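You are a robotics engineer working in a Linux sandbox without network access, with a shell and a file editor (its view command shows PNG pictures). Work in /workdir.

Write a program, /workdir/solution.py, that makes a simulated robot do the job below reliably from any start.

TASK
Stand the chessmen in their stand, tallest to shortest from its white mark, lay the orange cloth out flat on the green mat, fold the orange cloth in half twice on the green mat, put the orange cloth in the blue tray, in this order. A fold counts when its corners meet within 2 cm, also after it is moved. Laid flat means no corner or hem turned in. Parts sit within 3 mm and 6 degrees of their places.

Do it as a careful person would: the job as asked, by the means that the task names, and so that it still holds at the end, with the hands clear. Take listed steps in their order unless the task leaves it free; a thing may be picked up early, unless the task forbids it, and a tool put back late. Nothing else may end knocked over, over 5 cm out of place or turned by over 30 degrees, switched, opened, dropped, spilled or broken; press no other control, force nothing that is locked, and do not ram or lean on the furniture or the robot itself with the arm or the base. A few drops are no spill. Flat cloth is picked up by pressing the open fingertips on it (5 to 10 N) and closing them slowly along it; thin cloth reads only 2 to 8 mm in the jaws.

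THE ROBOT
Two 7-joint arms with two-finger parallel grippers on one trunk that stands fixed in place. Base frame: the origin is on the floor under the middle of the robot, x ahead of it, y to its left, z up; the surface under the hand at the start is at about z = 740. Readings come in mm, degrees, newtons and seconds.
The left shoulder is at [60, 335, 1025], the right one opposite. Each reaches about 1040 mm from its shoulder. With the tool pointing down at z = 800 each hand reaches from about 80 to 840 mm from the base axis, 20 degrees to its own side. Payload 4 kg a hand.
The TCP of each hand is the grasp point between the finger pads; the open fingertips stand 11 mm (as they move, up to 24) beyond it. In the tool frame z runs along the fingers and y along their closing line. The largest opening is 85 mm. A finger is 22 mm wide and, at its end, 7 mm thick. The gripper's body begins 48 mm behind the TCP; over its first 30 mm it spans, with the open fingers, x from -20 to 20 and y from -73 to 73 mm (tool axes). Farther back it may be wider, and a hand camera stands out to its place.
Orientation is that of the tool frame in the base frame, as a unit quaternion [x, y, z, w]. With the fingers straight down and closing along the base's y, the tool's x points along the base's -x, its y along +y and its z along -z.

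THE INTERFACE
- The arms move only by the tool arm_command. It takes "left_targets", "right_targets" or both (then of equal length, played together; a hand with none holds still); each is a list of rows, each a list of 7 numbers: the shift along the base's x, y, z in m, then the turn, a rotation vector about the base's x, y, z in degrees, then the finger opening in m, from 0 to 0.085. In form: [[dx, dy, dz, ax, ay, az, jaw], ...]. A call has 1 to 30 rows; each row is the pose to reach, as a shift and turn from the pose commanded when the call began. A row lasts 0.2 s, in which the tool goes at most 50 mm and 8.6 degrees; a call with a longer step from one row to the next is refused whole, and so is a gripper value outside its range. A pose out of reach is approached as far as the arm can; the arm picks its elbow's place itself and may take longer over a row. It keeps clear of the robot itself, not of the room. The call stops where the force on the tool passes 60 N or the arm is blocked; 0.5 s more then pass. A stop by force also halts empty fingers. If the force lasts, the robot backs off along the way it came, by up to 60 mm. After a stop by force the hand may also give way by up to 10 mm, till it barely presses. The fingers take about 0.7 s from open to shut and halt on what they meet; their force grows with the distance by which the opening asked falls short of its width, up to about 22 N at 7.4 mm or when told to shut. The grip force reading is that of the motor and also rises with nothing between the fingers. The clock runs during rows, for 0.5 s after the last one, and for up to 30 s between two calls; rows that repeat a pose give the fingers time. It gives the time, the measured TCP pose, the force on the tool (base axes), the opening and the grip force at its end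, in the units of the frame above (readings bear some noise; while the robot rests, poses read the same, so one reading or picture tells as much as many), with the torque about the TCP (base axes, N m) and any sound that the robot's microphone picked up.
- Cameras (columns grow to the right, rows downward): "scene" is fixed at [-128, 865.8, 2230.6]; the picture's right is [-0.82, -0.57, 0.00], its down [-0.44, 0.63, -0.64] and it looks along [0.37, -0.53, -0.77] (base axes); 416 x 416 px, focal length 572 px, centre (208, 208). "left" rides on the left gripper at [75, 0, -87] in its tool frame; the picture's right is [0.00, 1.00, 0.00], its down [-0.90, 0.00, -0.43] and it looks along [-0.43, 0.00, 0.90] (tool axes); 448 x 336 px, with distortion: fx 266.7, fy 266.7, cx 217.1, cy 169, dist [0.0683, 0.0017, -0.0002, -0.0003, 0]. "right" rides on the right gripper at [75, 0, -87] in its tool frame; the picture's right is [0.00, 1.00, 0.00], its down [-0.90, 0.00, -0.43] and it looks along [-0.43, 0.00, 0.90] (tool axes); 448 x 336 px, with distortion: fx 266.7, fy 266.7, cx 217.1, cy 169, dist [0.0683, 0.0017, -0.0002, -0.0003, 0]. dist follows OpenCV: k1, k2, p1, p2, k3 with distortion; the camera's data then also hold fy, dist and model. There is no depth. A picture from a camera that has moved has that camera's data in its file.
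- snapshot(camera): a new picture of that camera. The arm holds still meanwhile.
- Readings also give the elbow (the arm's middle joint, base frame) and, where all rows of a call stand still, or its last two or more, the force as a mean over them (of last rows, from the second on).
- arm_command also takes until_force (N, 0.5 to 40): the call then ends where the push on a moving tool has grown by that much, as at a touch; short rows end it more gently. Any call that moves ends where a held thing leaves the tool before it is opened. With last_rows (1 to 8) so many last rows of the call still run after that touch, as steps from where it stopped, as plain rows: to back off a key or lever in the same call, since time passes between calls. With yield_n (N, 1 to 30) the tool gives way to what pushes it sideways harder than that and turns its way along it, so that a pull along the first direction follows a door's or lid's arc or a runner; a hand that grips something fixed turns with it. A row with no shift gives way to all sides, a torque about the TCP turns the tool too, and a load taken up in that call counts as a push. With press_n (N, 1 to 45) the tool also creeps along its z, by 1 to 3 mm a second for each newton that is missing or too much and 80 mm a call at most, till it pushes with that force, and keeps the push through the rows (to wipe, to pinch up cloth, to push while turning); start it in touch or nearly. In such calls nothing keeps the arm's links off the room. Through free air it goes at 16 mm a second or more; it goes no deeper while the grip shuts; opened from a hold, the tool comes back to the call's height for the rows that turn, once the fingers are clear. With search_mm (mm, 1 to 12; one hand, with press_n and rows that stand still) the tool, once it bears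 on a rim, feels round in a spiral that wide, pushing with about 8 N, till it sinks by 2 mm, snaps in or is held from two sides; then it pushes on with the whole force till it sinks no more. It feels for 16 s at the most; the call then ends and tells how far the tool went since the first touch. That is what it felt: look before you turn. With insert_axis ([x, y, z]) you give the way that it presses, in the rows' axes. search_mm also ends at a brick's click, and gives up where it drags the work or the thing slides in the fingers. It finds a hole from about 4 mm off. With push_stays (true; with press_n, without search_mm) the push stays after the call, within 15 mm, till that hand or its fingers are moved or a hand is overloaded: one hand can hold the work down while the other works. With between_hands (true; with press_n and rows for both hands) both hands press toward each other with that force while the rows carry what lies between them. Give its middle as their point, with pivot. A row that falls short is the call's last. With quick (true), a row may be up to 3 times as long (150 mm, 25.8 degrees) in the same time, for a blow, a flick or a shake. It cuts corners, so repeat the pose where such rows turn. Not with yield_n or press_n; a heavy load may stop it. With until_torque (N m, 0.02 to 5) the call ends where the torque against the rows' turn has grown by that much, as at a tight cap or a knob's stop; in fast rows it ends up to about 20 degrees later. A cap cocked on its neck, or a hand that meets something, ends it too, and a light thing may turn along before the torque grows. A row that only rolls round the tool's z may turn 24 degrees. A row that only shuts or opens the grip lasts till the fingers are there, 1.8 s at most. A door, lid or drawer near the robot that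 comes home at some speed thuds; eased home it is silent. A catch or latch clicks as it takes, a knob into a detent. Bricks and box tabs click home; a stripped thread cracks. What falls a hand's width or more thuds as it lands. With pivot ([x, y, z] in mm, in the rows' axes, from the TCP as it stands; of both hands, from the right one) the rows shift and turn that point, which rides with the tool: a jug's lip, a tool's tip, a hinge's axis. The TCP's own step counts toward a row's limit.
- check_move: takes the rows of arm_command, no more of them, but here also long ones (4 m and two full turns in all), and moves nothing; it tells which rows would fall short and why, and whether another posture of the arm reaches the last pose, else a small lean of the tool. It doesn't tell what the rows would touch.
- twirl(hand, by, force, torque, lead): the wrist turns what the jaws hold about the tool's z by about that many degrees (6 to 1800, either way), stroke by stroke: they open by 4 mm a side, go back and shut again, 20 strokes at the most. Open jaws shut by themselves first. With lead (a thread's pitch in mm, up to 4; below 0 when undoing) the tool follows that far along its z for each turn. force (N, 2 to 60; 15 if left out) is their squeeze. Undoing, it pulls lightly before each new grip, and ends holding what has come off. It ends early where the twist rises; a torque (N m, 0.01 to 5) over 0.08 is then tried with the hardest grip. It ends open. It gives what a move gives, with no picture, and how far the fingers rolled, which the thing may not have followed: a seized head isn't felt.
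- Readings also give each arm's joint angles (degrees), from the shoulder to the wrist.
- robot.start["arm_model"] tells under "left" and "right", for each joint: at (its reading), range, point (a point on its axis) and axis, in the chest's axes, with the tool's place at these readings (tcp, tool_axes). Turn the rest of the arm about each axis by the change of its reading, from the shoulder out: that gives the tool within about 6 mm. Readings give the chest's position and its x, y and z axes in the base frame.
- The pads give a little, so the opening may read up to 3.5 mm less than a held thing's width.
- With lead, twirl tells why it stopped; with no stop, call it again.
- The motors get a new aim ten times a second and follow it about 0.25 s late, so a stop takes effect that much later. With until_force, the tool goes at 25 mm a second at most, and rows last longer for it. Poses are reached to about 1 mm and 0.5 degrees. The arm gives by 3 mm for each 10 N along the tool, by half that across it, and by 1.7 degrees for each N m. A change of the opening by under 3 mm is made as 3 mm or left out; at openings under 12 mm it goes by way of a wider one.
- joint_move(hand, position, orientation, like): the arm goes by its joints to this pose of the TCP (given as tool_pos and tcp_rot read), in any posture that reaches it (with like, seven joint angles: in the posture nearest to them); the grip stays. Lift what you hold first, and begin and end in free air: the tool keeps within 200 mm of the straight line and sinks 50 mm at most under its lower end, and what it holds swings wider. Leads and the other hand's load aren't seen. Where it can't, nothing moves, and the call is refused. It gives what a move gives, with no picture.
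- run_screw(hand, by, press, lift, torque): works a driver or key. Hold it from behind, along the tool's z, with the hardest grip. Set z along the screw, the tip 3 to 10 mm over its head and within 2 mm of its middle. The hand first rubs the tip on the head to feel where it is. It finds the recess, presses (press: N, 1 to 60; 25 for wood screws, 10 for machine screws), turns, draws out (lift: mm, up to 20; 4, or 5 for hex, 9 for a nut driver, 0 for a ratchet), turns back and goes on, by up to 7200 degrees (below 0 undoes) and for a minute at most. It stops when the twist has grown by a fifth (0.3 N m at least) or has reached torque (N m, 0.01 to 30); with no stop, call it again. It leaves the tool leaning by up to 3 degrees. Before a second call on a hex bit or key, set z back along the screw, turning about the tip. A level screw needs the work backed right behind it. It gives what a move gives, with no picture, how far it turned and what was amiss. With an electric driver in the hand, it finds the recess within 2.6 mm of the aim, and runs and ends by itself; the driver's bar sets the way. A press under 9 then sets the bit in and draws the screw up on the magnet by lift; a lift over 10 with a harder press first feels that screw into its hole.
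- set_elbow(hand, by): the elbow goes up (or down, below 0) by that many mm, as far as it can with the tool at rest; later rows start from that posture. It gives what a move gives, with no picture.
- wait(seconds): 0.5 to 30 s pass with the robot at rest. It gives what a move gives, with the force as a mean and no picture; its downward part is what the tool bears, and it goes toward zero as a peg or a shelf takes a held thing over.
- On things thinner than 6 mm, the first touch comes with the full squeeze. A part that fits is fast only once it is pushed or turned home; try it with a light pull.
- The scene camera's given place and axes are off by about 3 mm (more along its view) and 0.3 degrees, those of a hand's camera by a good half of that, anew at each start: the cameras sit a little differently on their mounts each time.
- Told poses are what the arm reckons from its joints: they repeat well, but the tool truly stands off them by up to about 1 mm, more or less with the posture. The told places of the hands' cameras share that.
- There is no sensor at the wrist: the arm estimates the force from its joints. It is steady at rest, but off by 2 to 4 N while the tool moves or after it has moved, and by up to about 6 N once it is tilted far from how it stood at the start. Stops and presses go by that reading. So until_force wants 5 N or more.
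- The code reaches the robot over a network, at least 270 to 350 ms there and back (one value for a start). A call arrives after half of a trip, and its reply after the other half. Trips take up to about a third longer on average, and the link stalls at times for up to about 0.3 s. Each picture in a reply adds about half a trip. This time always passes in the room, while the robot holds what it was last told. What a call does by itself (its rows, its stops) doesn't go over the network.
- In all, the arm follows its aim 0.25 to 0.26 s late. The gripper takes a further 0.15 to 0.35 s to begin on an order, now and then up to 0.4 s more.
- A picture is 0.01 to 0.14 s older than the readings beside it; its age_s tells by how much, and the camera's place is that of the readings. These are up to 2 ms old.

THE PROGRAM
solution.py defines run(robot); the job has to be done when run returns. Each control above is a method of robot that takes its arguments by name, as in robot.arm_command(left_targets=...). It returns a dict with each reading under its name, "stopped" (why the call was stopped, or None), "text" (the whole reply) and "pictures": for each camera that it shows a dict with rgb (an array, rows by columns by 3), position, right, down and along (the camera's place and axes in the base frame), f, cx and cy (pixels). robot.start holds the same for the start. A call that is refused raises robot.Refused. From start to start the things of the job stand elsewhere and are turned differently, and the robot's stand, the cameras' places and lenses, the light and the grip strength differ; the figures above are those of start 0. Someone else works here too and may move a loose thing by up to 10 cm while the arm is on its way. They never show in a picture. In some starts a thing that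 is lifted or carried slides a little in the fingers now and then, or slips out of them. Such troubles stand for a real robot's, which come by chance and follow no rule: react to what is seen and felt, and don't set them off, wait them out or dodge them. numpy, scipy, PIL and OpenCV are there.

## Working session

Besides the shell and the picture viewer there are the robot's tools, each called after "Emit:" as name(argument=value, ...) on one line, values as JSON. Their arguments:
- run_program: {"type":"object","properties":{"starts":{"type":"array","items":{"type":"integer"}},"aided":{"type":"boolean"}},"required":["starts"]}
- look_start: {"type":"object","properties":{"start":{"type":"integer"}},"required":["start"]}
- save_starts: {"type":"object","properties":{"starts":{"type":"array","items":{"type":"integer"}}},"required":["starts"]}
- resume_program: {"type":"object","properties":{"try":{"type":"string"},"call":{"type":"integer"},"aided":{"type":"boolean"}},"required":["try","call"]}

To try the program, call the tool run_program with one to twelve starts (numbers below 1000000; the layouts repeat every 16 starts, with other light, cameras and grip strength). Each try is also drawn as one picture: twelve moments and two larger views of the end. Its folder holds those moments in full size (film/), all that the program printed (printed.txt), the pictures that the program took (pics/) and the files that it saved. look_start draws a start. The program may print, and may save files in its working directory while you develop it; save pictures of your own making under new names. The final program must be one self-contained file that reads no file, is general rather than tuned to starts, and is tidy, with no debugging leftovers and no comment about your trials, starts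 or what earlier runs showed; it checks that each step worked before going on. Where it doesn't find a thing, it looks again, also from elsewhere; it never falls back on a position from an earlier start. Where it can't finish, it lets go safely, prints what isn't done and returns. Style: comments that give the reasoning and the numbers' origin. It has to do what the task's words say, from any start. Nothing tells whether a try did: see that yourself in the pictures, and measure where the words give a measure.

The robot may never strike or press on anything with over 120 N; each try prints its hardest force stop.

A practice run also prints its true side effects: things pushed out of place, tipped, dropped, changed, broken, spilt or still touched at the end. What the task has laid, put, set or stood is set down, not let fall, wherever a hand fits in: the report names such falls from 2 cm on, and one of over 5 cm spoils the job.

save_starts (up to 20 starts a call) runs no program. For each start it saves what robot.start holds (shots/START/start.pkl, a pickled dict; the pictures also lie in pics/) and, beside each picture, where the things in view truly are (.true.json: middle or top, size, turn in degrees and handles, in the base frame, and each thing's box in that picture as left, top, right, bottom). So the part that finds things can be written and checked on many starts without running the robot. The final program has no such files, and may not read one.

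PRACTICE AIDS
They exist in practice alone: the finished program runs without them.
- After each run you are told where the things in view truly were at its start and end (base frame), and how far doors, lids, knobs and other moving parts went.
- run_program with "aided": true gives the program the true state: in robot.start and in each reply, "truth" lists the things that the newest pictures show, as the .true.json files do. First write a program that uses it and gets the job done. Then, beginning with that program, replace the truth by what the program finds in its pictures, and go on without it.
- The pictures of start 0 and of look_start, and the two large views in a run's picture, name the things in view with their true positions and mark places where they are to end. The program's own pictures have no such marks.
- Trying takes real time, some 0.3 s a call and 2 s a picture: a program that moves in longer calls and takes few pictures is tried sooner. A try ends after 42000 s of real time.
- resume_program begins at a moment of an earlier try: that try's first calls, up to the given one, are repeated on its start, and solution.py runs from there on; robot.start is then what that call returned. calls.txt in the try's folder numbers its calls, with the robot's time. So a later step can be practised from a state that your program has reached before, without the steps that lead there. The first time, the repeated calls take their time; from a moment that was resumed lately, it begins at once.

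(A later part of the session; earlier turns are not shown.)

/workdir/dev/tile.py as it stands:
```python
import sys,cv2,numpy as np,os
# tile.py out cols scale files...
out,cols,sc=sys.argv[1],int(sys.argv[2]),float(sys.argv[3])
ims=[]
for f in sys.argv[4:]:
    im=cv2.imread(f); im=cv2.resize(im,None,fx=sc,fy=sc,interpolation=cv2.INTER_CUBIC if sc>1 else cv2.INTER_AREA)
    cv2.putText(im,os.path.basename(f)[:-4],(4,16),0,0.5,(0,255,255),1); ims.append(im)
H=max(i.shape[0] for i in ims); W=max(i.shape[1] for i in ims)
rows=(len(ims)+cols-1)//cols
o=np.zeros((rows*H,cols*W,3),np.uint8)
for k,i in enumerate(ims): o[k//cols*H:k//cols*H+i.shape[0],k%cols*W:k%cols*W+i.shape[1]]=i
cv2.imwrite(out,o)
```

```bash
cd /workdir && for s in 175 181 179; do echo == $s; grep -n "^plain\|^lies on\|^JUDGE\|^FOLD FAILED\|^IN TRAY" runs/146_start$s/log.txt | cut -c1-200; done
```

```text
== 175
187:JUDGE [2.70 2.39] [148.6 296. ] 0.24 None
188:lies on 1.00
189:plain [148.6 296. ] 0.98 0
212:JUDGE [12.12] [153.6 157.6] -7.59 None
213:lies on 1.00
214:plain [153.6 157.6] 0.90 5
218:JUDGE [11.06] [152.7 158.8] -8.13 None
219:lies on 1.00
220:plain [152.7 158.8] 0.90 6
221:FOLD FAILED the cloth doesn't lie neatly folded 716.90
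327:JUDGE [3.43 4.28] [149. 300.] 0.00 None
328:lies on 1.00
329:plain [149. 300.] 0.97 0
352:JUDGE [5.89] [150.7 152.8] -2.49 None
353:lies on 1.00
354:plain [150.7 152.8] 0.97 0
370:JUDGE [4.92] [148.5 153.4] -6.61 None
371:lies on 0.94
372:plain [148.5 153.4] 0.97 0
373:IN TRAY [-80.9 -79.5] [75.4 82. ] 3.99
374:lies on 0.94
== 181
165:JUDGE [3.75 4.00] [147.7 297.4] -0.23 None
166:lies on 0.98
167:plain [147.7 297.4] 0.98 0
190:JUDGE [6.38] [150.9 154.5] -2.14 None
191:lies on 0.99
192:plain [150.9 154.5] 0.97 0
208:JUDGE [4.30] [148.7 153.1] 9.87 None
209:lies on 0.74
210:lies on 0.56
214:JUDGE [4.41] [147.5 153.2] 8.51 None
215:lies on 0.52
216:lies on 0.56
217:FOLD FAILED the cloth doesn't lie neatly folded 687.80
342:JUDGE [4.83 2.57] [149. 298.] 0.00 None
343:lies on 0.99
344:plain [149. 298.] 0.98 0
367:JUDGE [7.34] [149.5 151.7] -2.99 None
368:lies on 1.00
369:plain [149.5 151.7] 0.97 0
385:JUDGE [5.42] [148. 152.6] 14.43 None
386:lies on 0.83
387:lies on 0.51
391:JUDGE [2.15] [148.4 153. ] 14.04 None
392:lies on 0.91
393:plain [148.4 153. ] 0.93 0
394:IN TRAY [-81.6 -76.5] [67.9 79.9] 1.44
395:lies on 0.91
== 179
259:JUDGE [3.78 4.29] [150.6 300.3] -0.44 None
260:lies on 1.00
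261:plain [150.6 300.3] 0.98 0
285:JUDGE [20.18] [150.3 165.8] -4.09 None
286:lies on 1.00
287:plain [150.3 165.8] 0.94 0
291:JUDGE [21.85] [153.5 166.3] -5.33 None
292:lies on 1.00
293:plain [153.5 166.3] 0.92 0
294:FOLD FAILED the cloth doesn't lie neatly folded 905.80
480:JUDGE [3.37 5.84] [147.7 299.9] -0.40 None
481:lies on 1.00
482:plain [147.7 299.9] 0.98 0
505:JUDGE [5.73] [152.1 154. ] -1.97 None
506:lies on 1.00
507:plain [152.1 154. ] 0.96 0
523:JUDGE [2.87] [150.1 152.4] -15.83 None
524:lies on 0.93
525:plain [150.1 152.4] 0.96 0
526:IN TRAY [-74.1 -76.5] [77.9 78.5] -1.63
527:lies on 0.93
```

```bash
cd /workdir && cat dev/parts/60_cloth_sight.py
```

```text
# ---- Seeing the cloth

CLOTH_SIDE = 295.0
HEM = 6.0                                   # from an edge to the middle of the dark stripe along it
SURE = 0.6                                  # a corner's least score: creases that cross reach about half


class Corner:
    """A corner's tip, the ways of its two hems, how surely it is a corner, and whether nothing lies under it."""

    def __init__(self, tip, hems, score, free):
        self.tip, self.hems, self.score, self.free = tip, hems, score, free
        self.inward = unit(hems[0] + hems[1])

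    def inside(self, depth):
        return self.tip + self.inward * depth


def frame_corner(frame, signs, tip):
    """The corner of a rectangle in that frame, toward those ends of its axes (each 1 or -1)."""
    return Corner(tip, [-signs[0] * toward(frame.turn), -signs[1] * across(toward(frame.turn))], 1.0, True)


class ClothMap:
    """The cloth and its hem stripe from above, in cells of 1 mm, each from the picture that sees it best."""

    def __init__(self, pictures, low, high, z=MAT_TOP + 2.0):
        self.grid = Grid(low, high, 1.0)
        points = self.grid.at(z)
        layers = [picture.sample(points, picture.rgb, picture.free) for picture in pictures]
        merits = np.array([(free > 0.99) / np.linalg.norm(points - picture.position, axis=-1)
                           for picture, (_, free) in zip(pictures, layers)])
        self.seen = merits.max(axis=0) > 0
        rgb = np.take_along_axis(np.array([rgb for rgb, _ in layers]), merits.argmax(axis=0)[None, ..., None], 0)[0]
        self.rgb = cv2.GaussianBlur(rgb * self.seen[..., None], (0, 0), 0.9)
        self.cloth = ndimage.binary_opening((orange(self.rgb) > 0.5) & self.seen, iterations=2)
        self.cloth &= largest(ndimage.binary_dilation(self.cloth, iterations=6))
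        self.stripe = self.find_stripe(self.rgb)
        # The way the stripe runs, as a complex number of twice its angle, so that forward and back agree.
        blur = ndimage.gaussian_filter
        slope = blur(self.stripe, 1.0, (1, 0)) + 1j * blur(self.stripe, 1.0, (0, 1))
        self.course = -blur(slope ** 2, 1.8) / (blur(abs(slope) ** 2, 1.8) + 1e-4)

    def find_stripe(self, rgb):
        """The stripe is a thin dip in green, of which cloth, mat and table have about as much. So is a crease, but
        that lies in a broad red glow, and is hardly redder than its sides. How much redder the stripe looks goes
        with the camera's sharpness."""
        disc = cv2.getStructuringElement(cv2.MORPH_ELLIPSE, (9, 9))
        red, green_part = np.log(rgb[..., 0] + 10.0), np.log(rgb[..., 1] + 10.0)
        dip = cv2.morphologyEx(green_part, cv2.MORPH_BLACKHAT, disc)
        hue = cv2.morphologyEx(green_part - red, cv2.MORPH_CLOSE, disc)
        glow, redder = np.median(hue[self.cloth]) - hue if self.cloth.any() else hue, hue - (green_part - red)
        lines = ramp(dip, 0.06, 0.2) * (1.0 - ramp(glow, 0.05, 0.14)) * ndimage.binary_erosion(self.cloth)
        usual = np.percentile(redder[lines > 0.8], 70) if (lines > 0.8).any() else 0.0
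        return lines * ramp(redder / max(usual, 0.09), 0.25, 0.55)

    def read(self, image, xy):
        """That map's values at those places; 0 off the map."""
        cells = np.round(np.moveaxis(np.asarray(xy) - self.grid.low, -1, 0))
        return ndimage.map_coordinates(np.float32(image), cells.reshape(2, -1), order=0).reshape(cells.shape[1:])

    @property
    def points(self):
        return self.grid.xy[self.cloth]

    @property
    def openness(self):
        return self.cloth.sum() / CLOTH_SIDE ** 2

    @property
    def cut_off(self):
        return (self.cloth & ~ndimage.binary_erosion(self.seen, iterations=4)).any()

    def along_stripe(self, xy, ways):
        """How much the stripe shows at those places, or 1 mm beside them, and runs those ways."""
        doubled = (ways[..., 0] + 1j * ways[..., 1]) ** 2
        agreement = self.read(self.course.real, xy) * doubled.real + self.read(self.course.imag, xy) * doubled.imag
        return self.read(cv2.dilate(np.float32(self.stripe), np.ones((3, 3))), xy) * ramp(agreement, 0.3, 0.7)

    def corners(self):
        """Places from which the stripe runs on in two ways about square to each other, and in no other."""
        places = self.grid.xy[ndimage.binary_dilation(self.stripe > 0.4)]
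        if not len(places):
            return []
        ways = np.array([toward(angle) for angle in range(0, 360, 10)])[:, None]
        rays = self.along_stripe(places[:, None, None] + ways * np.arange(5.0, 26.0, 2.0)[:, None], ways)
        arms = np.minimum(rays[..., :5].mean(axis=-1), rays[..., 5:].mean(axis=-1))
        behind = np.roll(rays[..., 1:5].mean(axis=-1), 18, axis=1)
        scores = np.array([(np.minimum(arms, np.roll(arms, -steps, 1)) - np.maximum(behind, np.roll(behind, -steps, 1)))
                           * (1.0 - 0.03 * (steps - 8.5) ** 2) for steps in range(6, 12)]).transpose(1, 0, 2)
        best, found = scores.max(axis=(1, 2)), []
        while best.max() > 0.3:
            # The scores have a flat top: take its middle.
            near = np.linalg.norm(places - places[np.argmax(best)], axis=1) < 10.0
            index, steps, first = np.nonzero(scores[near] > 0.93 * best.max())
            vertex = places[near][index].mean(axis=0)
            hems = [unit(ways[turn % 36, 0].sum(axis=0)) for turn in (first, first + steps + 6)]
            outer = [not self.read(self.cloth, vertex + np.outer((6, 12, 18), hem) + side * across(hem) * 12.0).any()
                     for hem, side in zip(hems, (-1, 1))]
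            # A hem that is folded over bends like a corner, but has its flap on one outer side.
            tip = vertex - unit(hems[0] + hems[1]) * HEM * math.sqrt(2)
            found.append(Corner(tip, hems, best.max() * (0.75, 0.5, 1.0)[sum(outer)], all(outer)))
            best[near] = 0.0
        return sorted(found, key=lambda corner: -corner.score)

    def outermost(self, inward):
        """The tip that sticks out most against that way; the map rounds it off by 2 mm."""
        depths = self.points @ inward
        return self.points[depths < depths.min() + 1.5].mean(axis=0) - inward * 2.0

    def top_corner(self, corner, within):
        """The top one's tip, of the corners that lie on each other about there, or None.
        The stripes of lower layers can only show outside the top one's, so its stripes meet farthest in."""
        places = self.grid.xy[ndimage.binary_dilation(self.stripe > 0.4)]
        places = places[np.linalg.norm(places - corner.inside(15.0), axis=1) < within]
        ways = np.array([[[toward(heading(hem) + turn)] for turn in range(-30, 31, 6)] for hem in corner.hems])
        rays = self.along_stripe(places[:, None, None, None] + ways * np.arange(5.0, 30.0, 2.0)[:, None], ways)
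        arms = np.minimum(rays[..., :6].mean(axis=-1), rays[..., 6:].mean(axis=-1)).max(axis=-1)
        met = places[arms.min(axis=-1) > SURE]
        if not len(met):
            return None
        vertex = met[np.linalg.norm(met - met[np.argmax(met @ corner.inward)], axis=1) < 7.0].mean(axis=0)
        return vertex - corner.inward * HEM * math.sqrt(2)


class Outline:
    """The cloth's rim, a point to each mm with the cloth on its left, and where it is a hem rather than a fold."""
    HOLD = 48.0                             # from a corner to where a hem is held: a pinch nearer to it curls it up

    def __init__(self, cloth):
        self.cloth = cloth
        rims, _ = cv2.findContours(np.uint8(cloth.cloth), cv2.RETR_EXTERNAL, cv2.CHAIN_APPROX_NONE)
        rim = ndimage.gaussian_filter1d(cloth.grid.place(max(rims, key=len)[:, 0, ::-1]), 2.0, axis=0, mode="wrap")
        run = np.cumsum(np.linalg.norm(rim - np.roll(rim, 1, axis=0), axis=1))
        self.points = np.column_stack([np.interp(np.arange(run[-1]), run, part, period=run[-1]) for part in rim.T])
        ways = ndimage.gaussian_filter1d(self.points, 5.0, axis=0, order=1, mode="wrap")
        self.ways = ways / (np.linalg.norm(ways, axis=1, keepdims=True) + 1e-9)
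        self.inward = self.ways[:, ::-1] * (-1.0, 1.0)
        self.is_square = cloth.openness > 0.88
        shown = [corner for corner in cloth.corners() if corner.score > SURE]
        self.corners = self.square() if self.is_square else [corner for corner in shown if corner.free]
        self.tips = np.reshape([corner.tip for corner in self.corners], (-1, 2))
        self.turned_in = [tip for tip in self.tips if all(norm(corner.tip - tip) > 15.0 for corner in shown)]
        self.to_corner = np.linalg.norm(self.points[:, None] - self.tips, axis=-1).min(axis=1, initial=np.inf)
        inside = self.points[:, None] + self.inward[:, None] * np.arange(2.0, 2 * HEM)[:, None]
        striped = cloth.along_stripe(inside, self.ways[:, None]).max(axis=1) > 0.3
        self.hem = ndimage.median_filter(striped | (self.to_corner < 16.0), 15, mode="wrap")

    def square(self):
        """Where the hems of a nearly flat cloth would meet: far left, near left, near right and far right.
        A curled corner bends its hems over 50 mm, so each is fitted from there to its middle."""
        middle, _, angle = cv2.minAreaRect(np.float32(self.points))
        frame, corners = Frame(middle, wrap(angle, 90.0)), []
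        for signs in ((1, 1), (-1, 1), (-1, -1), (1, -1)):
            points = frame.within(self.points) * signs
            (a, b), (c, d) = [np.polyfit(*hem[(hem > 0).all(axis=1) & (hem[:, 0] < CLOTH_SIDE / 2 - 50.0)].T, 1)
                              for hem in (points, points[:, ::-1])]
            corners.append(frame_corner(frame, signs, frame.out(np.linalg.solve([[-a, 1], [1, -c]], [b, d]) * signs)))
        return corners

    @property
    def sides(self):
        return np.linalg.norm(np.roll(self.tips, -1, axis=0) - self.tips, axis=1)

    @property
    def missing(self):
        """How far each corner falls short of its tip."""
        return np.array([((self.points - corner.tip) @ corner.inward).min() for corner in self.corners])

    def foothold(self, xy, margin):
        """The place nearest to xy that lies on the cloth, that far from its rim, or as far as it gets."""
        depth = ndimage.distance_transform_edt(self.cloth.cloth)
        inner = self.cloth.grid.xy[depth >= min(margin, depth.max())]
        return inner[np.argmin(np.linalg.norm(inner - xy, axis=1))]

    def stretches(self, shortest):
        """(first point, last point, merit) for two hands to hold one hem by, the best one of each hem."""
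        straight = (np.roll(self.ways, 5, axis=0) * np.roll(self.ways, -5, axis=0)).sum(axis=1) > 0.8
        holds = np.flatnonzero(ndimage.minimum_filter1d(self.hem & straight, 27, mode="wrap"))[::2]
        if not len(holds):
            return []
        # A stripe where the inner finger will stand is that of a second layer, which would be pinched along.
        under_finger = [self.points[holds] + self.inward[holds] * depth + self.ways[holds] * beside
                        for depth in range(16, 48, 2) for beside in (-6, 0, 6)]
        too_near = self.HOLD - self.to_corner[holds]
        worth = (50.0 * (too_near > -4.0) - 2.0 * np.maximum(too_near, 0.0)
                 - 40.0 * ramp(self.cloth.read(self.cloth.stripe, under_finger).sum(axis=0), 1.5, 4.0))
        # A corner that is turned in would be pinched along and keep its crease; hanging free, it falls open.
        for tip in self.turned_in:
            worth -= 45.0 * (np.linalg.norm(self.points[holds] - tip, axis=1) < 1.5 * self.HOLD)
        chords = self.points[holds][None] - self.points[holds][:, None]
        spans, runs = np.linalg.norm(chords, axis=-1) + 1e-6, (holds[None] - holds[:, None]) % len(self.hem)
        along = np.minimum((chords * self.ways[holds][None]).sum(axis=-1),
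                           (chords * self.ways[holds][:, None]).sum(axis=-1)) / spans
        gaps = np.cumsum(np.tile(~self.hem, 2))
        merits = spans + worth[None] + worth[:, None] - 0.8 * (gaps[holds[:, None] + runs] - gaps[holds[:, None]])
        merits[(spans < shortest) | (spans > CLOTH_SIDE - 25.0) | (runs > 1.15 * spans) | (along < 0.8)] = -np.inf
        found = []
        while merits.max() > 0:
            first, last = np.unravel_index(np.argmax(merits), merits.shape)
            found.append((holds[first], holds[last], merits[first, last]))
            merits[chords @ unit(chords[first, last]) > 0.7 * spans] = -np.inf
        return found


class Folded:
    """A folded cloth from above. Its frame is that of the rectangle round it, the first axis nearest to turn."""

    def __init__(self, cloth, turn):
        middle, _, angle = cv2.minAreaRect(np.float32(cloth.points))
        self.cloth, self.frame = cloth, Frame(middle, turn + wrap(angle - turn, 90.0))
        self.size = np.ptp(self.frame.within(cloth.points), axis=0)

    def corner(self, x, y):
        """The outline's corner that way (each 1 or -1)."""
        return frame_corner(self.frame, (x, y), self.cloth.outermost(unit(self.frame.middle - self.frame.out((x, y)))))

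    def edge(self, xy, inward, reach):
        """Where a line through xy enters the outline, for pads that reach so far to its sides. The map trims 2 mm."""
        depth, aside = Frame(xy, heading(inward)).within(self.cloth.points).T
        return xy + inward * (np.percentile(depth[abs(aside) < reach], 0.5) - 2.0)

    def gap(self, x, y):
        """How far the top layer's corner that way lies from the corners that stick out under it."""
        corner = self.corner(x, y)
        top = self.cloth.top_corner(corner, 40.0)
        tips = [self.cloth.outermost(toward(heading(corner.inward) + turn)) for turn in (-20.0, 0.0, 20.0)]
        return math.inf if top is None else max(norm(top - tip) for tip in tips)

    def lies_on(self, colour):
        """Whether that colour shows all round it."""
        away = ndimage.distance_transform_edt(~self.cloth.cloth)
        LOG("lies on", (colour(self.cloth.rgb[(away > 4.0) & (away < 7.0)]) > 0.3).mean())
        return (colour(self.cloth.rgb[(away > 4.0) & (away < 7.0)]) > 0.3).mean() > 0.85

    def is_plain(self, size):
        """Whether it is a full rectangle of about that size (creases bulge by 6 mm), with no hem lying across it."""
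        cloth, depth = self.cloth, ndimage.distance_transform_edt(self.cloth.cloth)
        course = cloth.course * np.exp(-2j * math.radians(self.frame.turn))
        astray = (cloth.stripe > 0.5) & ((depth > 40.0) | (depth > 14.0) & (abs(course.imag) > 0.85 * abs(course.real)))
        LOG("plain", self.size, cloth.cloth.sum() / self.size.prod(), astray.sum())
        full = cloth.cloth.sum() > 0.91 * self.size.prod()
        return abs(self.size - 3.0 - size).max() < 10.0 and full and astray.sum() < 90
```

```bash
cd /workdir && cat dev/parts/70_cloth_moves.py
```

```text
# ---- Handling the cloth

TRAY_SIZE, TRAY_RIM = 200.0, TABLE + 25.0


def hand_points(pose):
    """Points on a hand's gripper, wrist and camera, for the other hand to keep clear of."""
    half, tip = pose.jaw / 2, tip_length(pose.jaw)
    rings = [(11, half + 8, 0), (20, half + 45, 60), (38, 73, 100), (50, 50, 130), (50, 50, 220)]
    points = [(x * u, y * v, tip - back) for x, y, back in rings for u in (-1, 0, 1) for v in (-1, 0, 1)]
    points += [(x, y, z) for x in (60, 100) for y in (-35, 0, 35) for z in (-70, -130)]
    return pose.p + np.array(points) @ pose.axes.T


class ClothWork:
    """The looks and moves that the three cloth steps share."""
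    PINCH_JAW = 50.0
    ANY_WAY = {turn: abs(turn) / 90.0 for turn in range(-165, 181, 15)}
    HOVER = 95.0                            # fingertips over the mat: clear of a heap and of the chessmen
    SWEEP = 11.0                            # and clear of a flat layer, but not of a curled corner
    PATIENCE = 4500.0                       # seconds: six times what the job takes when nothing has to be redone

    def __init__(self, station, fixed):
        self.at, self.fixed = station, fixed            # fixed: points of the stand, the chessmen and the leaflet
        self.tray, self.farthest = None, 0.0            # farthest: the largest x at which cloth has lain

    def turns(self):
        """Counts the goes at a step, for as long as there is time."""
        return itertools.takewhile(lambda _: self.at.read["clock"] < self.PATIENCE, itertools.count())

    # -- Looking

    def scan(self, hand, low, high, yaw=0.0):
        """Maps that part of the table in strips, each seen from near enough for the stripe to show."""
        low, high, pictures = np.array(low), np.array(high), []
        counts = np.ceil((high - low) / (155.0, 430.0))
        xs, ys = [a + (b - a) * (np.arange(count) + 0.5) / count for a, b, count in zip(low, high, counts)]
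        now = self.at.pose(hand)
        if now.tips[2] < MAT_TOP + self.HOVER:
            self.go({hand: [in_reach(hand, now.with_tips(now.tips[:2], MAT_TOP + self.HOVER))]})
        for x in sorted(xs, key=lambda x: x * np.sign(xs.mean() - now.p[0])):
            for y in ys:
                pose = Pose((*(x, y) + toward(yaw) * 10.0, MAT_TOP + 200.0), np.clip(yaw, *yaw_range(hand, (x, y))))
                while strain(hand, pose) > 0 and pose.p[0] > x - 45.0:       # from farther, the fingers hide the strip
                    pose = pose.but(by=(-10.0, 0.0, 0.0))
                self.go({hand: [in_reach(hand, pose)]}, rest=1)
                pictures.append(self.at.look(hand))
        cloth = ClothMap(pictures, low - 40.0, high + 40.0)
        MAP(self, cloth, "scan", pictures)
        if cloth.openness < 0.05:
            raise LookAgain("the cloth isn't there")
        self.farthest = max(self.farthest, cloth.points[:, 0].max())
        return cloth

    def find_cloth(self, turn):
        """Finds the cloth and the tray in wide views, and maps the cloth from close by."""
        self.at.go_home("left")
        pictures = self.at.survey("right", turn)
        self.tray = find_flat(pictures, blue, TRAY_RIM - 5.0, TRAY_SIZE) or self.tray
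        grid = Grid(*WORK_AREA, 6.0)
        found = grid.xy[largest(grid.mean(pictures, orange, MAT_TOP + 10.0) > 0.4)]
        if len(found) * grid.step ** 2 < 0.1 * CLOTH_SIDE ** 2:
            raise LookAgain("the cloth isn't in view")
        return self.scan("right", found.min(axis=0) - 15.0, found.max(axis=0) + 15.0)

    def scan_mat(self):
        """Maps the mat. The hand on its side reaches farthest over it."""
        middle = self.at.mat.middle
        hand = "left" if middle[1] > 0 else "right"
        self.at.go_home(OTHER[hand])
        cloth = self.scan(hand, middle - 205.0, middle + 205.0)
        if cloth.cut_off:
            raise LookAgain("the cloth isn't all on the mat")
        return cloth

    # -- Moving

    def go(self, ways, **options):
        stopped = self.at.follow(ways, **options)
        STATE(self, "go", *ways)
        if stopped:
            raise LookAgain(stopped)

    def carry(self, ways, **options):
        """Moves hands that hold the cloth. So light a thing can leave the fingers without a stop."""
        self.go(ways, **options)
        if not all(self.holds(hand) for hand in ways):
            raise LookAgain("the cloth isn't in the fingers")

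    def obstacles(self, other):
        points = [self.fixed, hand_points(other)]
        if self.tray is not None:
            rim = np.linspace(-0.5, 0.5, 15) * TRAY_SIZE
            points.append(self.tray.out([point for a in rim for b in rim[[0, -1]]
                                         for point in ((a, b, TRAY_RIM), (b, a, TRAY_RIM))]))
        # Beyond the cloth and the mat, the room isn't known to be free.
        limit = max(self.farthest, self.at.mat.middle[0] + MAT_SIZE) + 5.0
        points.append(np.moveaxis(np.mgrid[limit:limit + 1, -700:700:30, TABLE:TABLE + 200:30], 0, -1).reshape(-1, 3))
        return np.concatenate(points)

    def plan_touch(self, hand, xy, camera_way, jaw, turns, other=None, lean=(0.0, 0.0)):
        """A pose with both fingertips on that place, the camera about that way, and how awkward it is.
        turns: {degrees by which the hand may be turned from that: what that costs}."""
        low, high = yaw_range(hand, xy)
        obstacles, plans = self.obstacles(other or self.at.pose(OTHER[hand])), [(None, math.inf)]
        obstacles = obstacles[np.linalg.norm(obstacles[:, :2] - xy, axis=1) < 260.0]
        for turn, cost in turns.items():
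            yaw = low + (heading(camera_way) - 180.0 + turn - low) % 360.0
            if yaw <= high and cost < min(cost for _, cost in plans):
                pose = Pose((0, 0, 0), yaw, lean, jaw).with_tips(xy, self.at.ground(xy))
                pose = in_reach(hand, pose, toward(yaw), 35)        # so both fingers still touch
                tight = 10.0 - min(clearance(pose, obstacles), clearance(pose.but(by=UP * 60.0), obstacles))
                plans.append((pose, cost + norm(pose.lean) / 10.0 + max(strain(hand, pose), 0.0) + max(tight, 0.0)))
        return min(plans, key=lambda plan: plan[1])

    def plan_hem_hold(self, hand, place, inward, camera_way, lean, other):
        """As plan_touch, for a ridge along the hem: one finger stands 10 mm outside it, the other 40 mm inside."""
        along = across(inward) * np.sign(across(inward) @ camera_way)
        pose, cost = self.plan_touch(hand, place + inward * 15.0, along, self.PINCH_JAW, {0: 0.0}, other, -along * lean)
        outer, inner = self.at.ground(place + np.outer((-14.0, 44.0), inward))
        return pose, cost + (1.0 if outer < inner else 6.0 if outer > inner else 0.0)     # the mat's edge is a step

    def hover(self, poses):
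        ways = {}
        for hand, pose in poses.items():
            now = self.at.pose(hand)
            ways[hand] = [in_reach(hand, now.with_tips(now.tips[:2], max(now.tips[2], MAT_TOP + self.HOVER))),
                          in_reach(hand, pose.with_tips(pose.tips[:2], MAT_TOP + self.HOVER))]
        self.go(ways, rest=1)

    def press(self, poses, force):
        """Sets the fingertips on the cloth."""
        self.go({hand: [pose.but(by=UP * 2.5)] for hand, pose in poses.items()}, step=18.0)
        self.at.shift({hand: [(0, 0, 0, pose.jaw)] * 3 for hand, pose in poses.items()}, press_n=force)
        STATE(self, "press", *poses)

    def pinch(self, poses):
        """Shuts the pressed fingers step by step, which gathers a ridge of the top layer, and lifts that a little.
        The last step is long, as the jaws reopen for one under 12 mm. Quite flat cloth may not buckle the first time,
        and a single layer (1 mm) in the jaws is a mere tip, which won't bear the cloth."""
        for _ in range(3):
            self.press(poses, 7.0)
            self.at.shift({hand: [(0, 0, 0, jaw) for jaw in (40.0, 28.0, 14.0, 0.0, 0.0, 0.0)] for hand in poses},
                          press_n=7.0)
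            STATE(self, "pinch", *poses)
            self.at.shift({hand: [(0, 0, z, 0.0) for z in (3.0, 3.0, 8.0, 16.0, 28.0)] for hand in poses})
            STATE(self, "lifted", *poses)
            poses = {hand: pose for hand, pose in poses.items() if self.at.width(hand) < 1.4}
            if not poses:
                return
            LOG("MISSED", list(poses))
            self.go({hand: [pose.but(by=UP * 30.0)] for hand, pose in poses.items()}, rest=3)
        raise LookAgain("the fingers took no cloth")

    def holds(self, hand):
        return self.at.jaw[hand] == 0.0 and self.at.width(hand) > 1.0

    def rise(self, *hands):
        poses = {hand: self.at.pose(hand) for hand in hands}
        self.go({hand: [in_reach(hand, pose.with_tips(pose.tips[:2], max(pose.tips[2], MAT_TOP + self.HOVER)))]
                 for hand, pose in poses.items()})

    def draw(self, hand, shift):
        """Draws the top layer along under the pressed fingertips: the pads grip it better than what lies under it."""
        count, jaw = max(math.ceil(norm(shift) / 5.0), 1), self.at.jaw[hand]
        self.at.shift({hand: [(*shift * min(row / count, 1.0), 0.0, jaw) for row in range(1, count + 3)]}, press_n=4.0)
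        STATE(self, "drawn", hand)

    def slide(self, hand, place, shift, sweep=0.0):
        """Draws the top layer along from that place. Before that, the fingertips sweep so many mm that way, just over
        the cloth, to lay over what stands up. The hand turns as little as there is room for."""
        pose, cost = self.plan_touch(hand, place, toward(self.at.pose(hand).yaw + 180.0), 14.0, self.ANY_WAY)
        LOG("slide", hand, place, shift, cost)
        if cost > 15.0:
            raise LookAgain("there is no room for the hand")
        start = pose.but(by=(*unit(shift) * -sweep, 0.0))
        self.hover({hand: start})
        self.go({hand: [start.but(by=UP * self.SWEEP)]}, step=20.0)
        self.go({hand: [pose.but(by=UP * self.SWEEP)]}, step=12.0, rest=1)
        self.press({hand: pose}, 4.0)
        self.draw(hand, shift)
        self.rise(hand)

    def steady_tray(self, cloth):
        """Holds the tray down with the left hand where the cloth touches its rim: a hem that is caught under
        so light a thing would take it along."""
        if self.tray is None or not 60.0 < abs(self.tray.within(cloth.points)).max(axis=1).min() < TRAY_SIZE / 2 + 15.0:
            return
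        pose, cost = self.plan_touch("left", self.tray.middle, toward(-90.0), 14.0, self.ANY_WAY)
        LOG("steady tray", pose.lean, cost)
        if cost < 15.0:
            self.hover({"left": pose})
            self.press({"left": pose.but(by=UP * 4.0)}, 10.0)          # its floor is 4 mm thick

    def let_go(self, way, on=45.0):
        """Opens the hands while they go on that way: the ridges fall forward and unfold, clear of the rear fingers."""
        poses = {hand: self.at.pose(hand) for hand in HANDS if self.at.jaw[hand] == 0.0}
        steps = [(20.0, 0.0)] * 2 + [(on, z) for z in (10.0, 30.0, 60.0, 90.0)]
        self.at.follow({hand: [in_reach(hand, pose.but(jaw=45.0, by=(*way * ahead, z))) for ahead, z in steps]
                        for hand, pose in poses.items()})
        STATE(self, "let go", *poses)

    def carrying(self, hand, xy, height, yaw, lean=(0.0, 0.0)):
        """The shut hand with its fingertips so high over the mat."""
        pose = Pose((0, 0, 0), np.clip(yaw, *yaw_range(hand, xy)), lean, 0.0)
        return in_reach(hand, pose.with_tips(xy, MAT_TOP + height))

    def put_down(self):
        """Lays on the mat what a hand still holds, and lets go."""
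        for hand in HANDS:
            if self.holds(hand):
                now, xy = self.at.pose(hand), self.at.mat.out((60.0, 60.0 * SIDE[hand]))
                if now.tips[2] > MAT_TOP + 50.0:
                    self.at.move(hand, self.carrying(hand, xy, 30.0, now.yaw))
            self.at.shift({hand: [(0, 0, 0, self.PINCH_JAW)] * 3})
            self.at.go_home(hand)


class Curtain:
    """The cloth between both hands. turn is the way from the right hand to the left one; both lean outward."""

    def __init__(self, work, lean):
        self.work, self.at, self.lean = work, work.at, lean
        self.middle, self.span, self.turn = self.measure()
        # The ridges in the fingers are to run along the line between the hands.
        self.twists = {hand: 180.0 * round((self.at.pose(hand).yaw - self.turn) / 180.0) for hand in HANDS}

    def measure(self):
        left, right = (self.at.pose(hand).tips[:2] for hand in HANDS)
        return (left + right) / 2, norm(left - right), 90.0 + wrap(heading(left - right) - 90.0)

    def ways(self, stations):
        """stations: (middle, height of the fingertips, turn)"""
        return {hand: [self.work.carrying(hand, middle + SIDE[hand] * toward(turn) * self.span / 2, height,
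                                          turn + self.twists[hand], SIDE[hand] * toward(turn) * self.lean)
                       for middle, height, turn in stations] for hand in HANDS}

    def carry(self, stations, **options):
        self.work.carry(self.ways(stations), **options)

    def hang(self, middle, turn, widest):
        """Lifts the cloth clear of the mat before it goes far, and moves the hands apart till it is taut."""
        self.carry([(self.middle + (middle - self.middle) * part, height, self.turn + (turn - self.turn) * part)
                    for part, height in ((0.0, 90.0), (0.15, 200.0), (0.6, CLOTH_SIDE), (1.0, CLOTH_SIDE))], rest=2)
        self.span = max(widest, self.span + 4.0)
        taut = self.at.follow(self.ways([(middle, CLOTH_SIDE, turn)]), step=2.5, until_force=6.0)
        STATE(self.work, "taut", *HANDS)
        self.span = self.measure()[1] - (3.0 if taut else 0.0)
```

```bash
cd /workdir && cat dev/parts/80_spread.py
```

```text
# ---- Step 2: laying the cloth out

class Spreading:
    """Opens the cloth in three lays, each of which bares what the next one holds. Drawn by a corner, it lies as a
    kite. Hung from that corner and a point beside the kite's tail, it lies doubled askew, so that a whole hem sticks
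    out. Hung from that hem, it is a plain curtain."""
    INSET = 32.0                            # from a corner's tip to where both fingers just stand on the cloth
    DEEP = 58.0                             # and to where they are well off the hems, so that they take one layer only
    ASKEW = {turn: abs(turn) / 15.0 for turn in (0, 15, -15, 30, -30, 45, -45)}     # from square across a corner
    EITHER_WAY = {**ASKEW, **{turn + 180: cost + 0.5 for turn, cost in ASKEW.items()}}

    def __init__(self, work):
        self.work, self.at = work, work.at

    def plan_corner(self, corner, inset):
        return self.work.plan_touch("right", corner.inside(inset), corner.inward, self.work.PINCH_JAW, self.EITHER_WAY)

    def choose_corner(self, cloth, inset):
        """The surest corner in reach, else a point of the rim that sticks out, else the middle (in the tray)."""
        holds, points, middle = cloth.corners()[:6], cloth.points, cloth.points.mean(axis=0)
        for angle in range(0, 360, 30):
            reach = (points - middle) @ toward(angle)
            tip = points[reach > reach.max() - 3.0].mean(axis=0)
            inward = heading(points[np.linalg.norm(points - tip, axis=1) < 70.0].mean(axis=0) - tip)
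            holds.append(Corner(tip, [toward(inward - 45.0), toward(inward + 45.0)], 0.15 + reach.max() / 1000, False))
        holds.append(Corner(middle + (inset, 0.0), [toward(135.0), toward(225.0)], 0.0, False))

        def merit(hold):
            # Hung by one of its ends, a narrow roll keeps its lengthwise folds.
            end_of_roll = cloth.openness < 0.4 and norm(hold.tip - middle) > 165.0
            return hold.score - 0.55 * end_of_roll - self.plan_corner(hold, inset)[1] / 15.0

        return max(holds, key=merit)

    def take(self, corner, inset):
        """Pinches a corner with the right hand, where a close look finds it."""
        work = self.work
        for _ in range(2):
            pose, cost = self.plan_corner(corner, inset)
            if cost > 12.0:
                raise LookAgain("there is no room at the corner")
            work.hover({"right": pose})
            close = ClothMap([self.at.look("right")], corner.tip - 90.0, corner.tip + 90.0)
            MAP(work, close, "close")
            if not close.read(close.cloth, corner.inside(inset) + [(0, 0), (6, 6), (-6, -6)]).any():
                raise LookAgain("the cloth isn't where it was")
            alike = [other for other in close.corners() if other.score > SURE
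                     and norm(other.tip - corner.tip) < 35.0 and other.inward @ corner.inward > 0.7]
            alike.sort(key=lambda other: norm(other.tip - corner.tip))
            moved, corner = (norm(alike[0].tip - corner.tip), alike[0]) if alike else (0.0, corner)
            if moved < 15.0:
                break
        pose, _ = self.plan_corner(corner, inset)
        work.hover({"right": pose})
        work.pinch({"right": pose})
        return corner

    def kite(self, cloth, corner, inset):
        """Lifts the cloth by that corner and draws it along the mat's diagonal. Gives the outline of the kite,
        which the right hand still holds."""
        work, mat = self.work, self.at.mat
        corner = self.take(corner, inset)
        work.steady_tray(cloth)
        now = self.at.pose("right")
        yaw = -225.0 if toward(now.yaw) @ corner.inward > 0 else -45.0       # either way the cloth trails straight
        start, end = mat.out([(-130.0, 130.0), (165.0, -165.0)])
        # 400 mm is the cloth's diagonal, less what the fingers hold.
        work.carry({"right": [work.carrying("right", now.tips[:2], z, now.yaw) for z in (100, 200, 300, 400)]})
        self.at.go_home("left")
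        work.carry({"right": [work.carrying("right", start, 400.0, yaw)]}, rest=3)
        work.carry({"right": [work.carrying("right", start + (end - start) * part, 360.0 - 325.0 * part, yaw)
                              for part in (0.0, 0.33, 0.66, 1.0)]}, step=30.0)
        LOG("kite")
        return Outline(work.scan("left", mat.middle - (175.0, 205.0), mat.middle + (130.0, 205.0)))

    def open_up(self, cloth, inset):
        """The first two lays. A short kite wasn't held by a corner, but its tail is one: it gets a second go."""
        self.at.go_home("left")
        kite = self.kite(cloth, self.choose_corner(cloth, inset), inset)
        held = self.at.pose("right").tips[:2]
        if kite.corners and np.linalg.norm(kite.points - held, axis=1).max() < 290.0:
            self.at.go_home("left")
            self.work.let_go(np.zeros(2))
            kite = self.kite(kite.cloth, max(kite.corners, key=lambda corner: norm(corner.tip - held)), self.INSET)
        self.double(kite)

    def double(self, kite):
        """Takes the kite's hem up to 135 mm from its tail too, and lays it so that the bared hem faces the robot."""
        work, mat, held = self.work, self.at.mat, self.at.pose("right").tips[:2]
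        tail, plans = np.argmax(np.linalg.norm(kite.points - held, axis=1)), []
        # A hold on the near side leaves the smaller part on top, where it shows.
        for side, cost in ((1, 0.0), (-1, 1.5)):
            shown = kite.hem[(tail + side * np.arange(135)) % len(kite.hem)].sum()
            place = kite.points[(tail + side * max(shown, 100)) % len(kite.hem)]
            way = unit(held - place)
            pose, awkward = work.plan_touch("left", kite.foothold(place + way * self.INSET, 22.0), way, work.PINCH_JAW,
                                            self.ASKEW)
            plans.append((cost + awkward + (135 - shown) / 20.0, pose))
        cost, pose = min(plans, key=lambda plan: plan[0])
        LOG("double", [plan[0] for plan in plans])
        if cost > 20.0:
            raise LookAgain("there is no room beside the right hand")
        work.hover({"left": pose})
        work.pinch({"left": pose})
        # Turned by 25 degrees, the doubled cloth keeps off the tray and the stand. It hangs about 220 mm deep.
        lane, curtain = Frame(mat.out((55.0, -25.0)), mat.turn + 25.0), Curtain(work, 8.0)
        curtain.hang(lane.out((-190.0, 0.0)), lane.turn + 90.0, 320.0)
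        curtain.carry([(lane.out((x, 0.0)), height, lane.turn + 90.0) for x, height in
                       ((-240.0, 270.0), (-235.0, 245.0), (-165.0, 180.0), (-80.0, 100.0), (-20.0, 30.0), (0.0, 8.0))],
                      step=30.0, rest=1)
        work.let_go(toward(lane.turn), 30.0)

    def plan_hem(self, outline):
        """The best hem for both hands, or None: their poses and lean, the way to lay it (1 is away from the robot),
        and how far each is from a corner. Under 150 mm apart, the hands' cameras would meet."""
        work, best = self.work, (170.0, None)
        for first, last, merit in outline.stretches(150.0):
            for way, ends in ((1.0, (first, last)), (-1.0, (last, first))):
                line = outline.points[ends[0]] - outline.points[ends[1]]
                lean, turn = max(215.0 - norm(line), 0.0) / 3.5, abs(wrap(heading(line) - 90.0))
                if turn > 100.0:
                    continue
                poses, worth = {}, merit - turn / 6.0 + 8.0 * way
                for hand, end in zip(HANDS, ends):
                    place, inward = outline.points[end], outline.inward[end]
                    poses[hand], cost = work.plan_hem_hold(hand, place, inward, -SIDE[hand] * line, lean,
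                                                           poses.get("left") or self.at.home("right"))
                    worth -= 8.0 * cost
                LOG("   hem", outline.points[list(ends)], merit, worth)
                if worth > best[0] and not arms_meet({hand: pose.but(by=UP * 95.0) for hand, pose in poses.items()}):
                    best = (worth, (poses, lean, way, outline.to_corner[list(ends)]))
        return best[1]

    def lay(self, poses, lean, way, to_corner):
        """Lays the cloth with its other face up: then the pinched hem ends on top and springs open, not underneath."""
        work, mat = self.work, self.at.mat
        work.hover(poses)
        work.pinch(poses)
        curtain, known = Curtain(work, lean), to_corner < Outline.HOLD + 30.0
        # A little to the near right of the mat's middle, the folds have more room beside the leaflet and the stand.
        lane = Frame(mat.out((-7.0, -7.0)), mat.turn + 90.0 - 90.0 * way)
        widest = min(curtain.span + 60.0, CLOTH_SIDE + 3.0 - np.where(known, to_corner, 22.0).sum())
        aside = ((CLOTH_SIDE - curtain.span) / 2 - to_corner[known]) @ np.array([1, -1])[known] / max(known.sum(), 1)
        curtain.hang(lane.out((-180.0, aside * way)), mat.turn + 90.0, widest)
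        LOG("lay", way > 0, curtain.span, to_corner, aside)
        # 250 to 270 mm hang below the fingers. The lower hem brushes the mat first, which turns it back, not under.
        curtain.carry([(lane.out((x, aside * way)), height, mat.turn + 90.0) for x, height in
                       ((-180.0, 280.0), (-100.0, 215.0), (-6.0, 135.0), (78.0, 35.0), (100.0, 6.0))],
                      step=30.0, rest=1)
        work.let_go(toward(lane.turn))

    def is_flat(self, outline, slack=0.0):
        """Every side has its length and shows its stripe all along, and the mat shows all around. A corner that is
        turned in falls short, and its stripes don't meet. With a slack of 1, smoothing can make up the rest."""
        return (outline.is_square and outline.cloth.openness > 0.955 - 0.035 * slack
                and outline.sides.min() > CLOTH_SIDE - 12.0 - 25.0 * slack
                and (~outline.hem & (outline.to_corner > 55.0)).sum() <= 25 * slack
                and outline.missing.max() < 12.0 + 20.0 * slack and len(outline.turned_in) <= 4 * slack
                and self.at.past_mat(outline.points).max() < -2.0)

    def smooth(self, outline):
        """Corners that were pinched stay curled: strokes them down, and draws them out to the full diagonal."""
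        for index, (hand, corner) in enumerate(zip(("left", "left", "right", "right"), outline.corners)):
            short = CLOTH_SIDE * math.sqrt(2) - norm(corner.tip - outline.tips[index - 2])
            self.at.go_home(OTHER[hand])
            self.work.slide(hand, corner.inside(22.0), -corner.inward * np.clip(2.0 + short / 2, 3.0, 16.0), 55.0)

    def run(self, laid):
        """Gives the flat cloth's outline. Unlike a heap, a cloth that was laid before may lie in even layers."""
        cloth, smoothed, poor_lays, mishaps = None, False, 0, 0
        for turn in self.work.turns():
            try:
                cloth = cloth or self.work.find_cloth(turn)
                outline = Outline(cloth)
                LOG("OUTLINE", cloth.openness, outline.is_square and (outline.sides, outline.missing, (~outline.hem & (outline.to_corner > 55.0)).sum(), self.at.past_mat(outline.points).max()))
                if smoothed and self.is_flat(outline):
                    return outline
                # Hem lays that leave the cloth half shut have held two layers.
                poor_lays *= cloth.openness < 0.6
                # A cloth that couldn't be folded as it lay is laid anew, however flat it is.
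                smoothed = not smoothed and self.is_flat(outline, 1.0) and (turn > 0 or not laid)
                hem = not smoothed and poor_lays < 2 and mishaps < 3 and self.plan_hem(outline)
                if smoothed:
                    self.smooth(outline)
                elif hem:
                    poor_lays += 1
                    self.lay(*hem)
                else:
                    layered, poor_lays = poor_lays >= 2 or laid and cloth.openness < 0.4, 0
                    self.open_up(cloth, self.DEEP if layered else self.INSET)
                laid, mishaps = True, 0
                cloth = self.work.scan_mat()
            except LookAgain as why:
                report(why)
                self.work.put_down()
                cloth, mishaps = None, (mishaps + 1) % 4
        raise GiveUp("the cloth doesn't lie flat on the mat")
```

```bash
cd /workdir && ls runs/146_start181 | head -80; sed -n 190,220p runs/146_start181/log.txt | cut -c1-220; grep -h -A3 "^IN TRAY" runs/146_start*/log.txt | grep "^lies on\|^IN TRAY" | paste - - 
```

```text
calls.txt
film
film.png
log.txt
map_001_scan.jpg
map_001_scan.pkl
map_002_close.jpg
map_003_scan.jpg
map_003_scan.pkl
map_004_scan.jpg
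map_004_scan.pkl
map_005_scan.jpg
map_005_scan.pkl
map_006_scan.jpg
map_006_scan.pkl
map_007_scan.jpg
map_007_scan.pkl
map_008_scan.jpg
map_008_scan.pkl
map_009_scan.jpg
map_009_scan.pkl
map_010_scan.jpg
map_010_scan.pkl
map_011_scan.jpg
map_011_scan.pkl
map_012_close.jpg
map_013_scan.jpg
map_013_scan.pkl
map_014_scan.jpg
map_014_scan.pkl
map_015_scan.jpg
map_015_scan.pkl
map_016_scan.jpg
map_016_scan.pkl
map_017_scan.jpg
map_017_scan.pkl
map_018_scan.jpg
map_018_scan.pkl
map_019_scan.jpg
map_019_scan.pkl
map_020_scan.jpg
map_020_scan.pkl
map_021_scan.jpg
map_021_scan.pkl
pics
printed.txt
solution.py
JUDGE [6.38] [150.9 154.5] -2.14 None
lies on 0.99
plain [150.9 154.5] 0.97 0
tray [446.5 -308. ] 12.20
plan right [446.8 -95.2] 0.00
  go t640 r [447 -90 862] y-182 l0 F [-1.1 -1.1 1. ] w38.4
  go t642 r [447 -91 771] y-182 l0 F [-0.5 0.4 2.2] w38.4
  press t643 r [447 -90 771] y-182 l0 F [-0.9 -0.2 3.7] w38.4
bite [446.8 -95.2] 748.30 50.00
  drawn t645 r [448 -69 769] y-182 l0 F [-0.3 -1.5 3.3] w38.9
  go t648 r [448 -83 778] y-182 l50 F [0.3 0.5 3.7] w38.0
  go t658 r [415 -162 827] y-168 l40 F [0.2 -0.7 0. ] w5.5
  go t666 r [461 -374 779] y-168 l25 F [0.1 -0.9 1.2] w5.3
leans [5.1 -24.5]
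  go t670 r [463 -386 865] y-168 l25 F [-0.3 0.7 -0.4] w24.4
  go t676 r [501 -308 945] y-0 l0 F [0.3 0. -0.2] w85.1
  go t678 r [402 -309 944] y-0 l0 F [0.1 0.2 -0.7] w85.1
MAP 9 scan t678 open 0.24 [[[366 -244] 0.99 F ]] | None
JUDGE [4.30] [148.7 153.1] 9.87 None
lies on 0.74
lies on 0.56
  go t686 r [381 -308 944] y-180 l0 F [-0.7 -1.3 0.3] w85.1
  go t688 r [482 -308 944] y-180 l0 F [-1.2 1.1 1.2] w84.9
MAP 10 scan t688 open 0.19 [[[360 -245] 0.99 F ]] | None
JUDGE [4.41] [147.5 153.2] 8.51 None
lies on 0.52
lies on 0.56
FOLD FAILED the cloth doesn't lie neatly folded 687.80
LOOK AGAIN the cloth doesn't lie neatly folded
  go t715 r [411 -306 944] y0 l0 F [0.7 0.2 0.7] w85.1
  go t717 r [508 -307 944] y-0 l0 F [0.2 0.1 0.6] w84.9
IN TRAY [-84. -79.6] [75.6 81.9] 4.70	lies on 0.98
IN TRAY [-74.2 -80.5] [78.2 76.1] -0.59	lies on 0.97
IN TRAY [-78.8 -78.4] [74.3 78.1] 2.16	lies on 0.99
IN TRAY [-80.9 -79.5] [75.4 82. ] 3.99	lies on 0.94
IN TRAY [-71.5 -78.1] [82.3 81.4] -3.40	lies on 0.98
IN TRAY [-75. -79.7] [74.8 75.6] -0.01	lies on 1.00
IN TRAY [-74.4 -72.6] [78.5 79.3] -1.22	lies on 0.99
IN TRAY [-74.1 -76.5] [77.9 78.5] -1.63	lies on 0.93
IN TRAY [-81.6 -76.5] [67.9 79.9] 1.44	lies on 0.91
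IN TRAY [-72.2 -75.9] [80.5 78.9] -1.45	lies on 0.98
IN TRAY [-79.2 -78. ] [75.3 83. ] 2.74	lies on 0.99
IN TRAY [-74.7 -79.7] [78.2 76.4] -1.21	lies on 0.99
```

```bash
cd /workdir && cat dev/lm.py; python3 dev/tile.py /tmp/t.png 4 1.0 runs/146_start181/map_009_scan.jpg runs/146_start181/map_010_scan.jpg runs/146_start181/map_020_scan.jpg runs/146_start181/map_021_scan.jpg
```

```text
import glob,pickle,numpy as np,cv2
src=''.join(open(f).read() for f in sorted(glob.glob('/workdir/dev/parts/[0-9][0-9]_*.py')))
def LOG(*a): pass
exec(src)
np.set_printoptions(precision=1,suppress=True,linewidth=200)
def load(f):
    d=pickle.load(open(f,'rb')); pics=[]
    for p in d['pics']:
        q=Picture.__new__(Picture); q.__dict__.update(p); q.rgb=np.float32(p['rgb']); q.free=np.float32(p['free']); pics.append(q)
    return ClothMap(pics,d['low'],d['low']+np.array(d['shape'])-0.5),d
```

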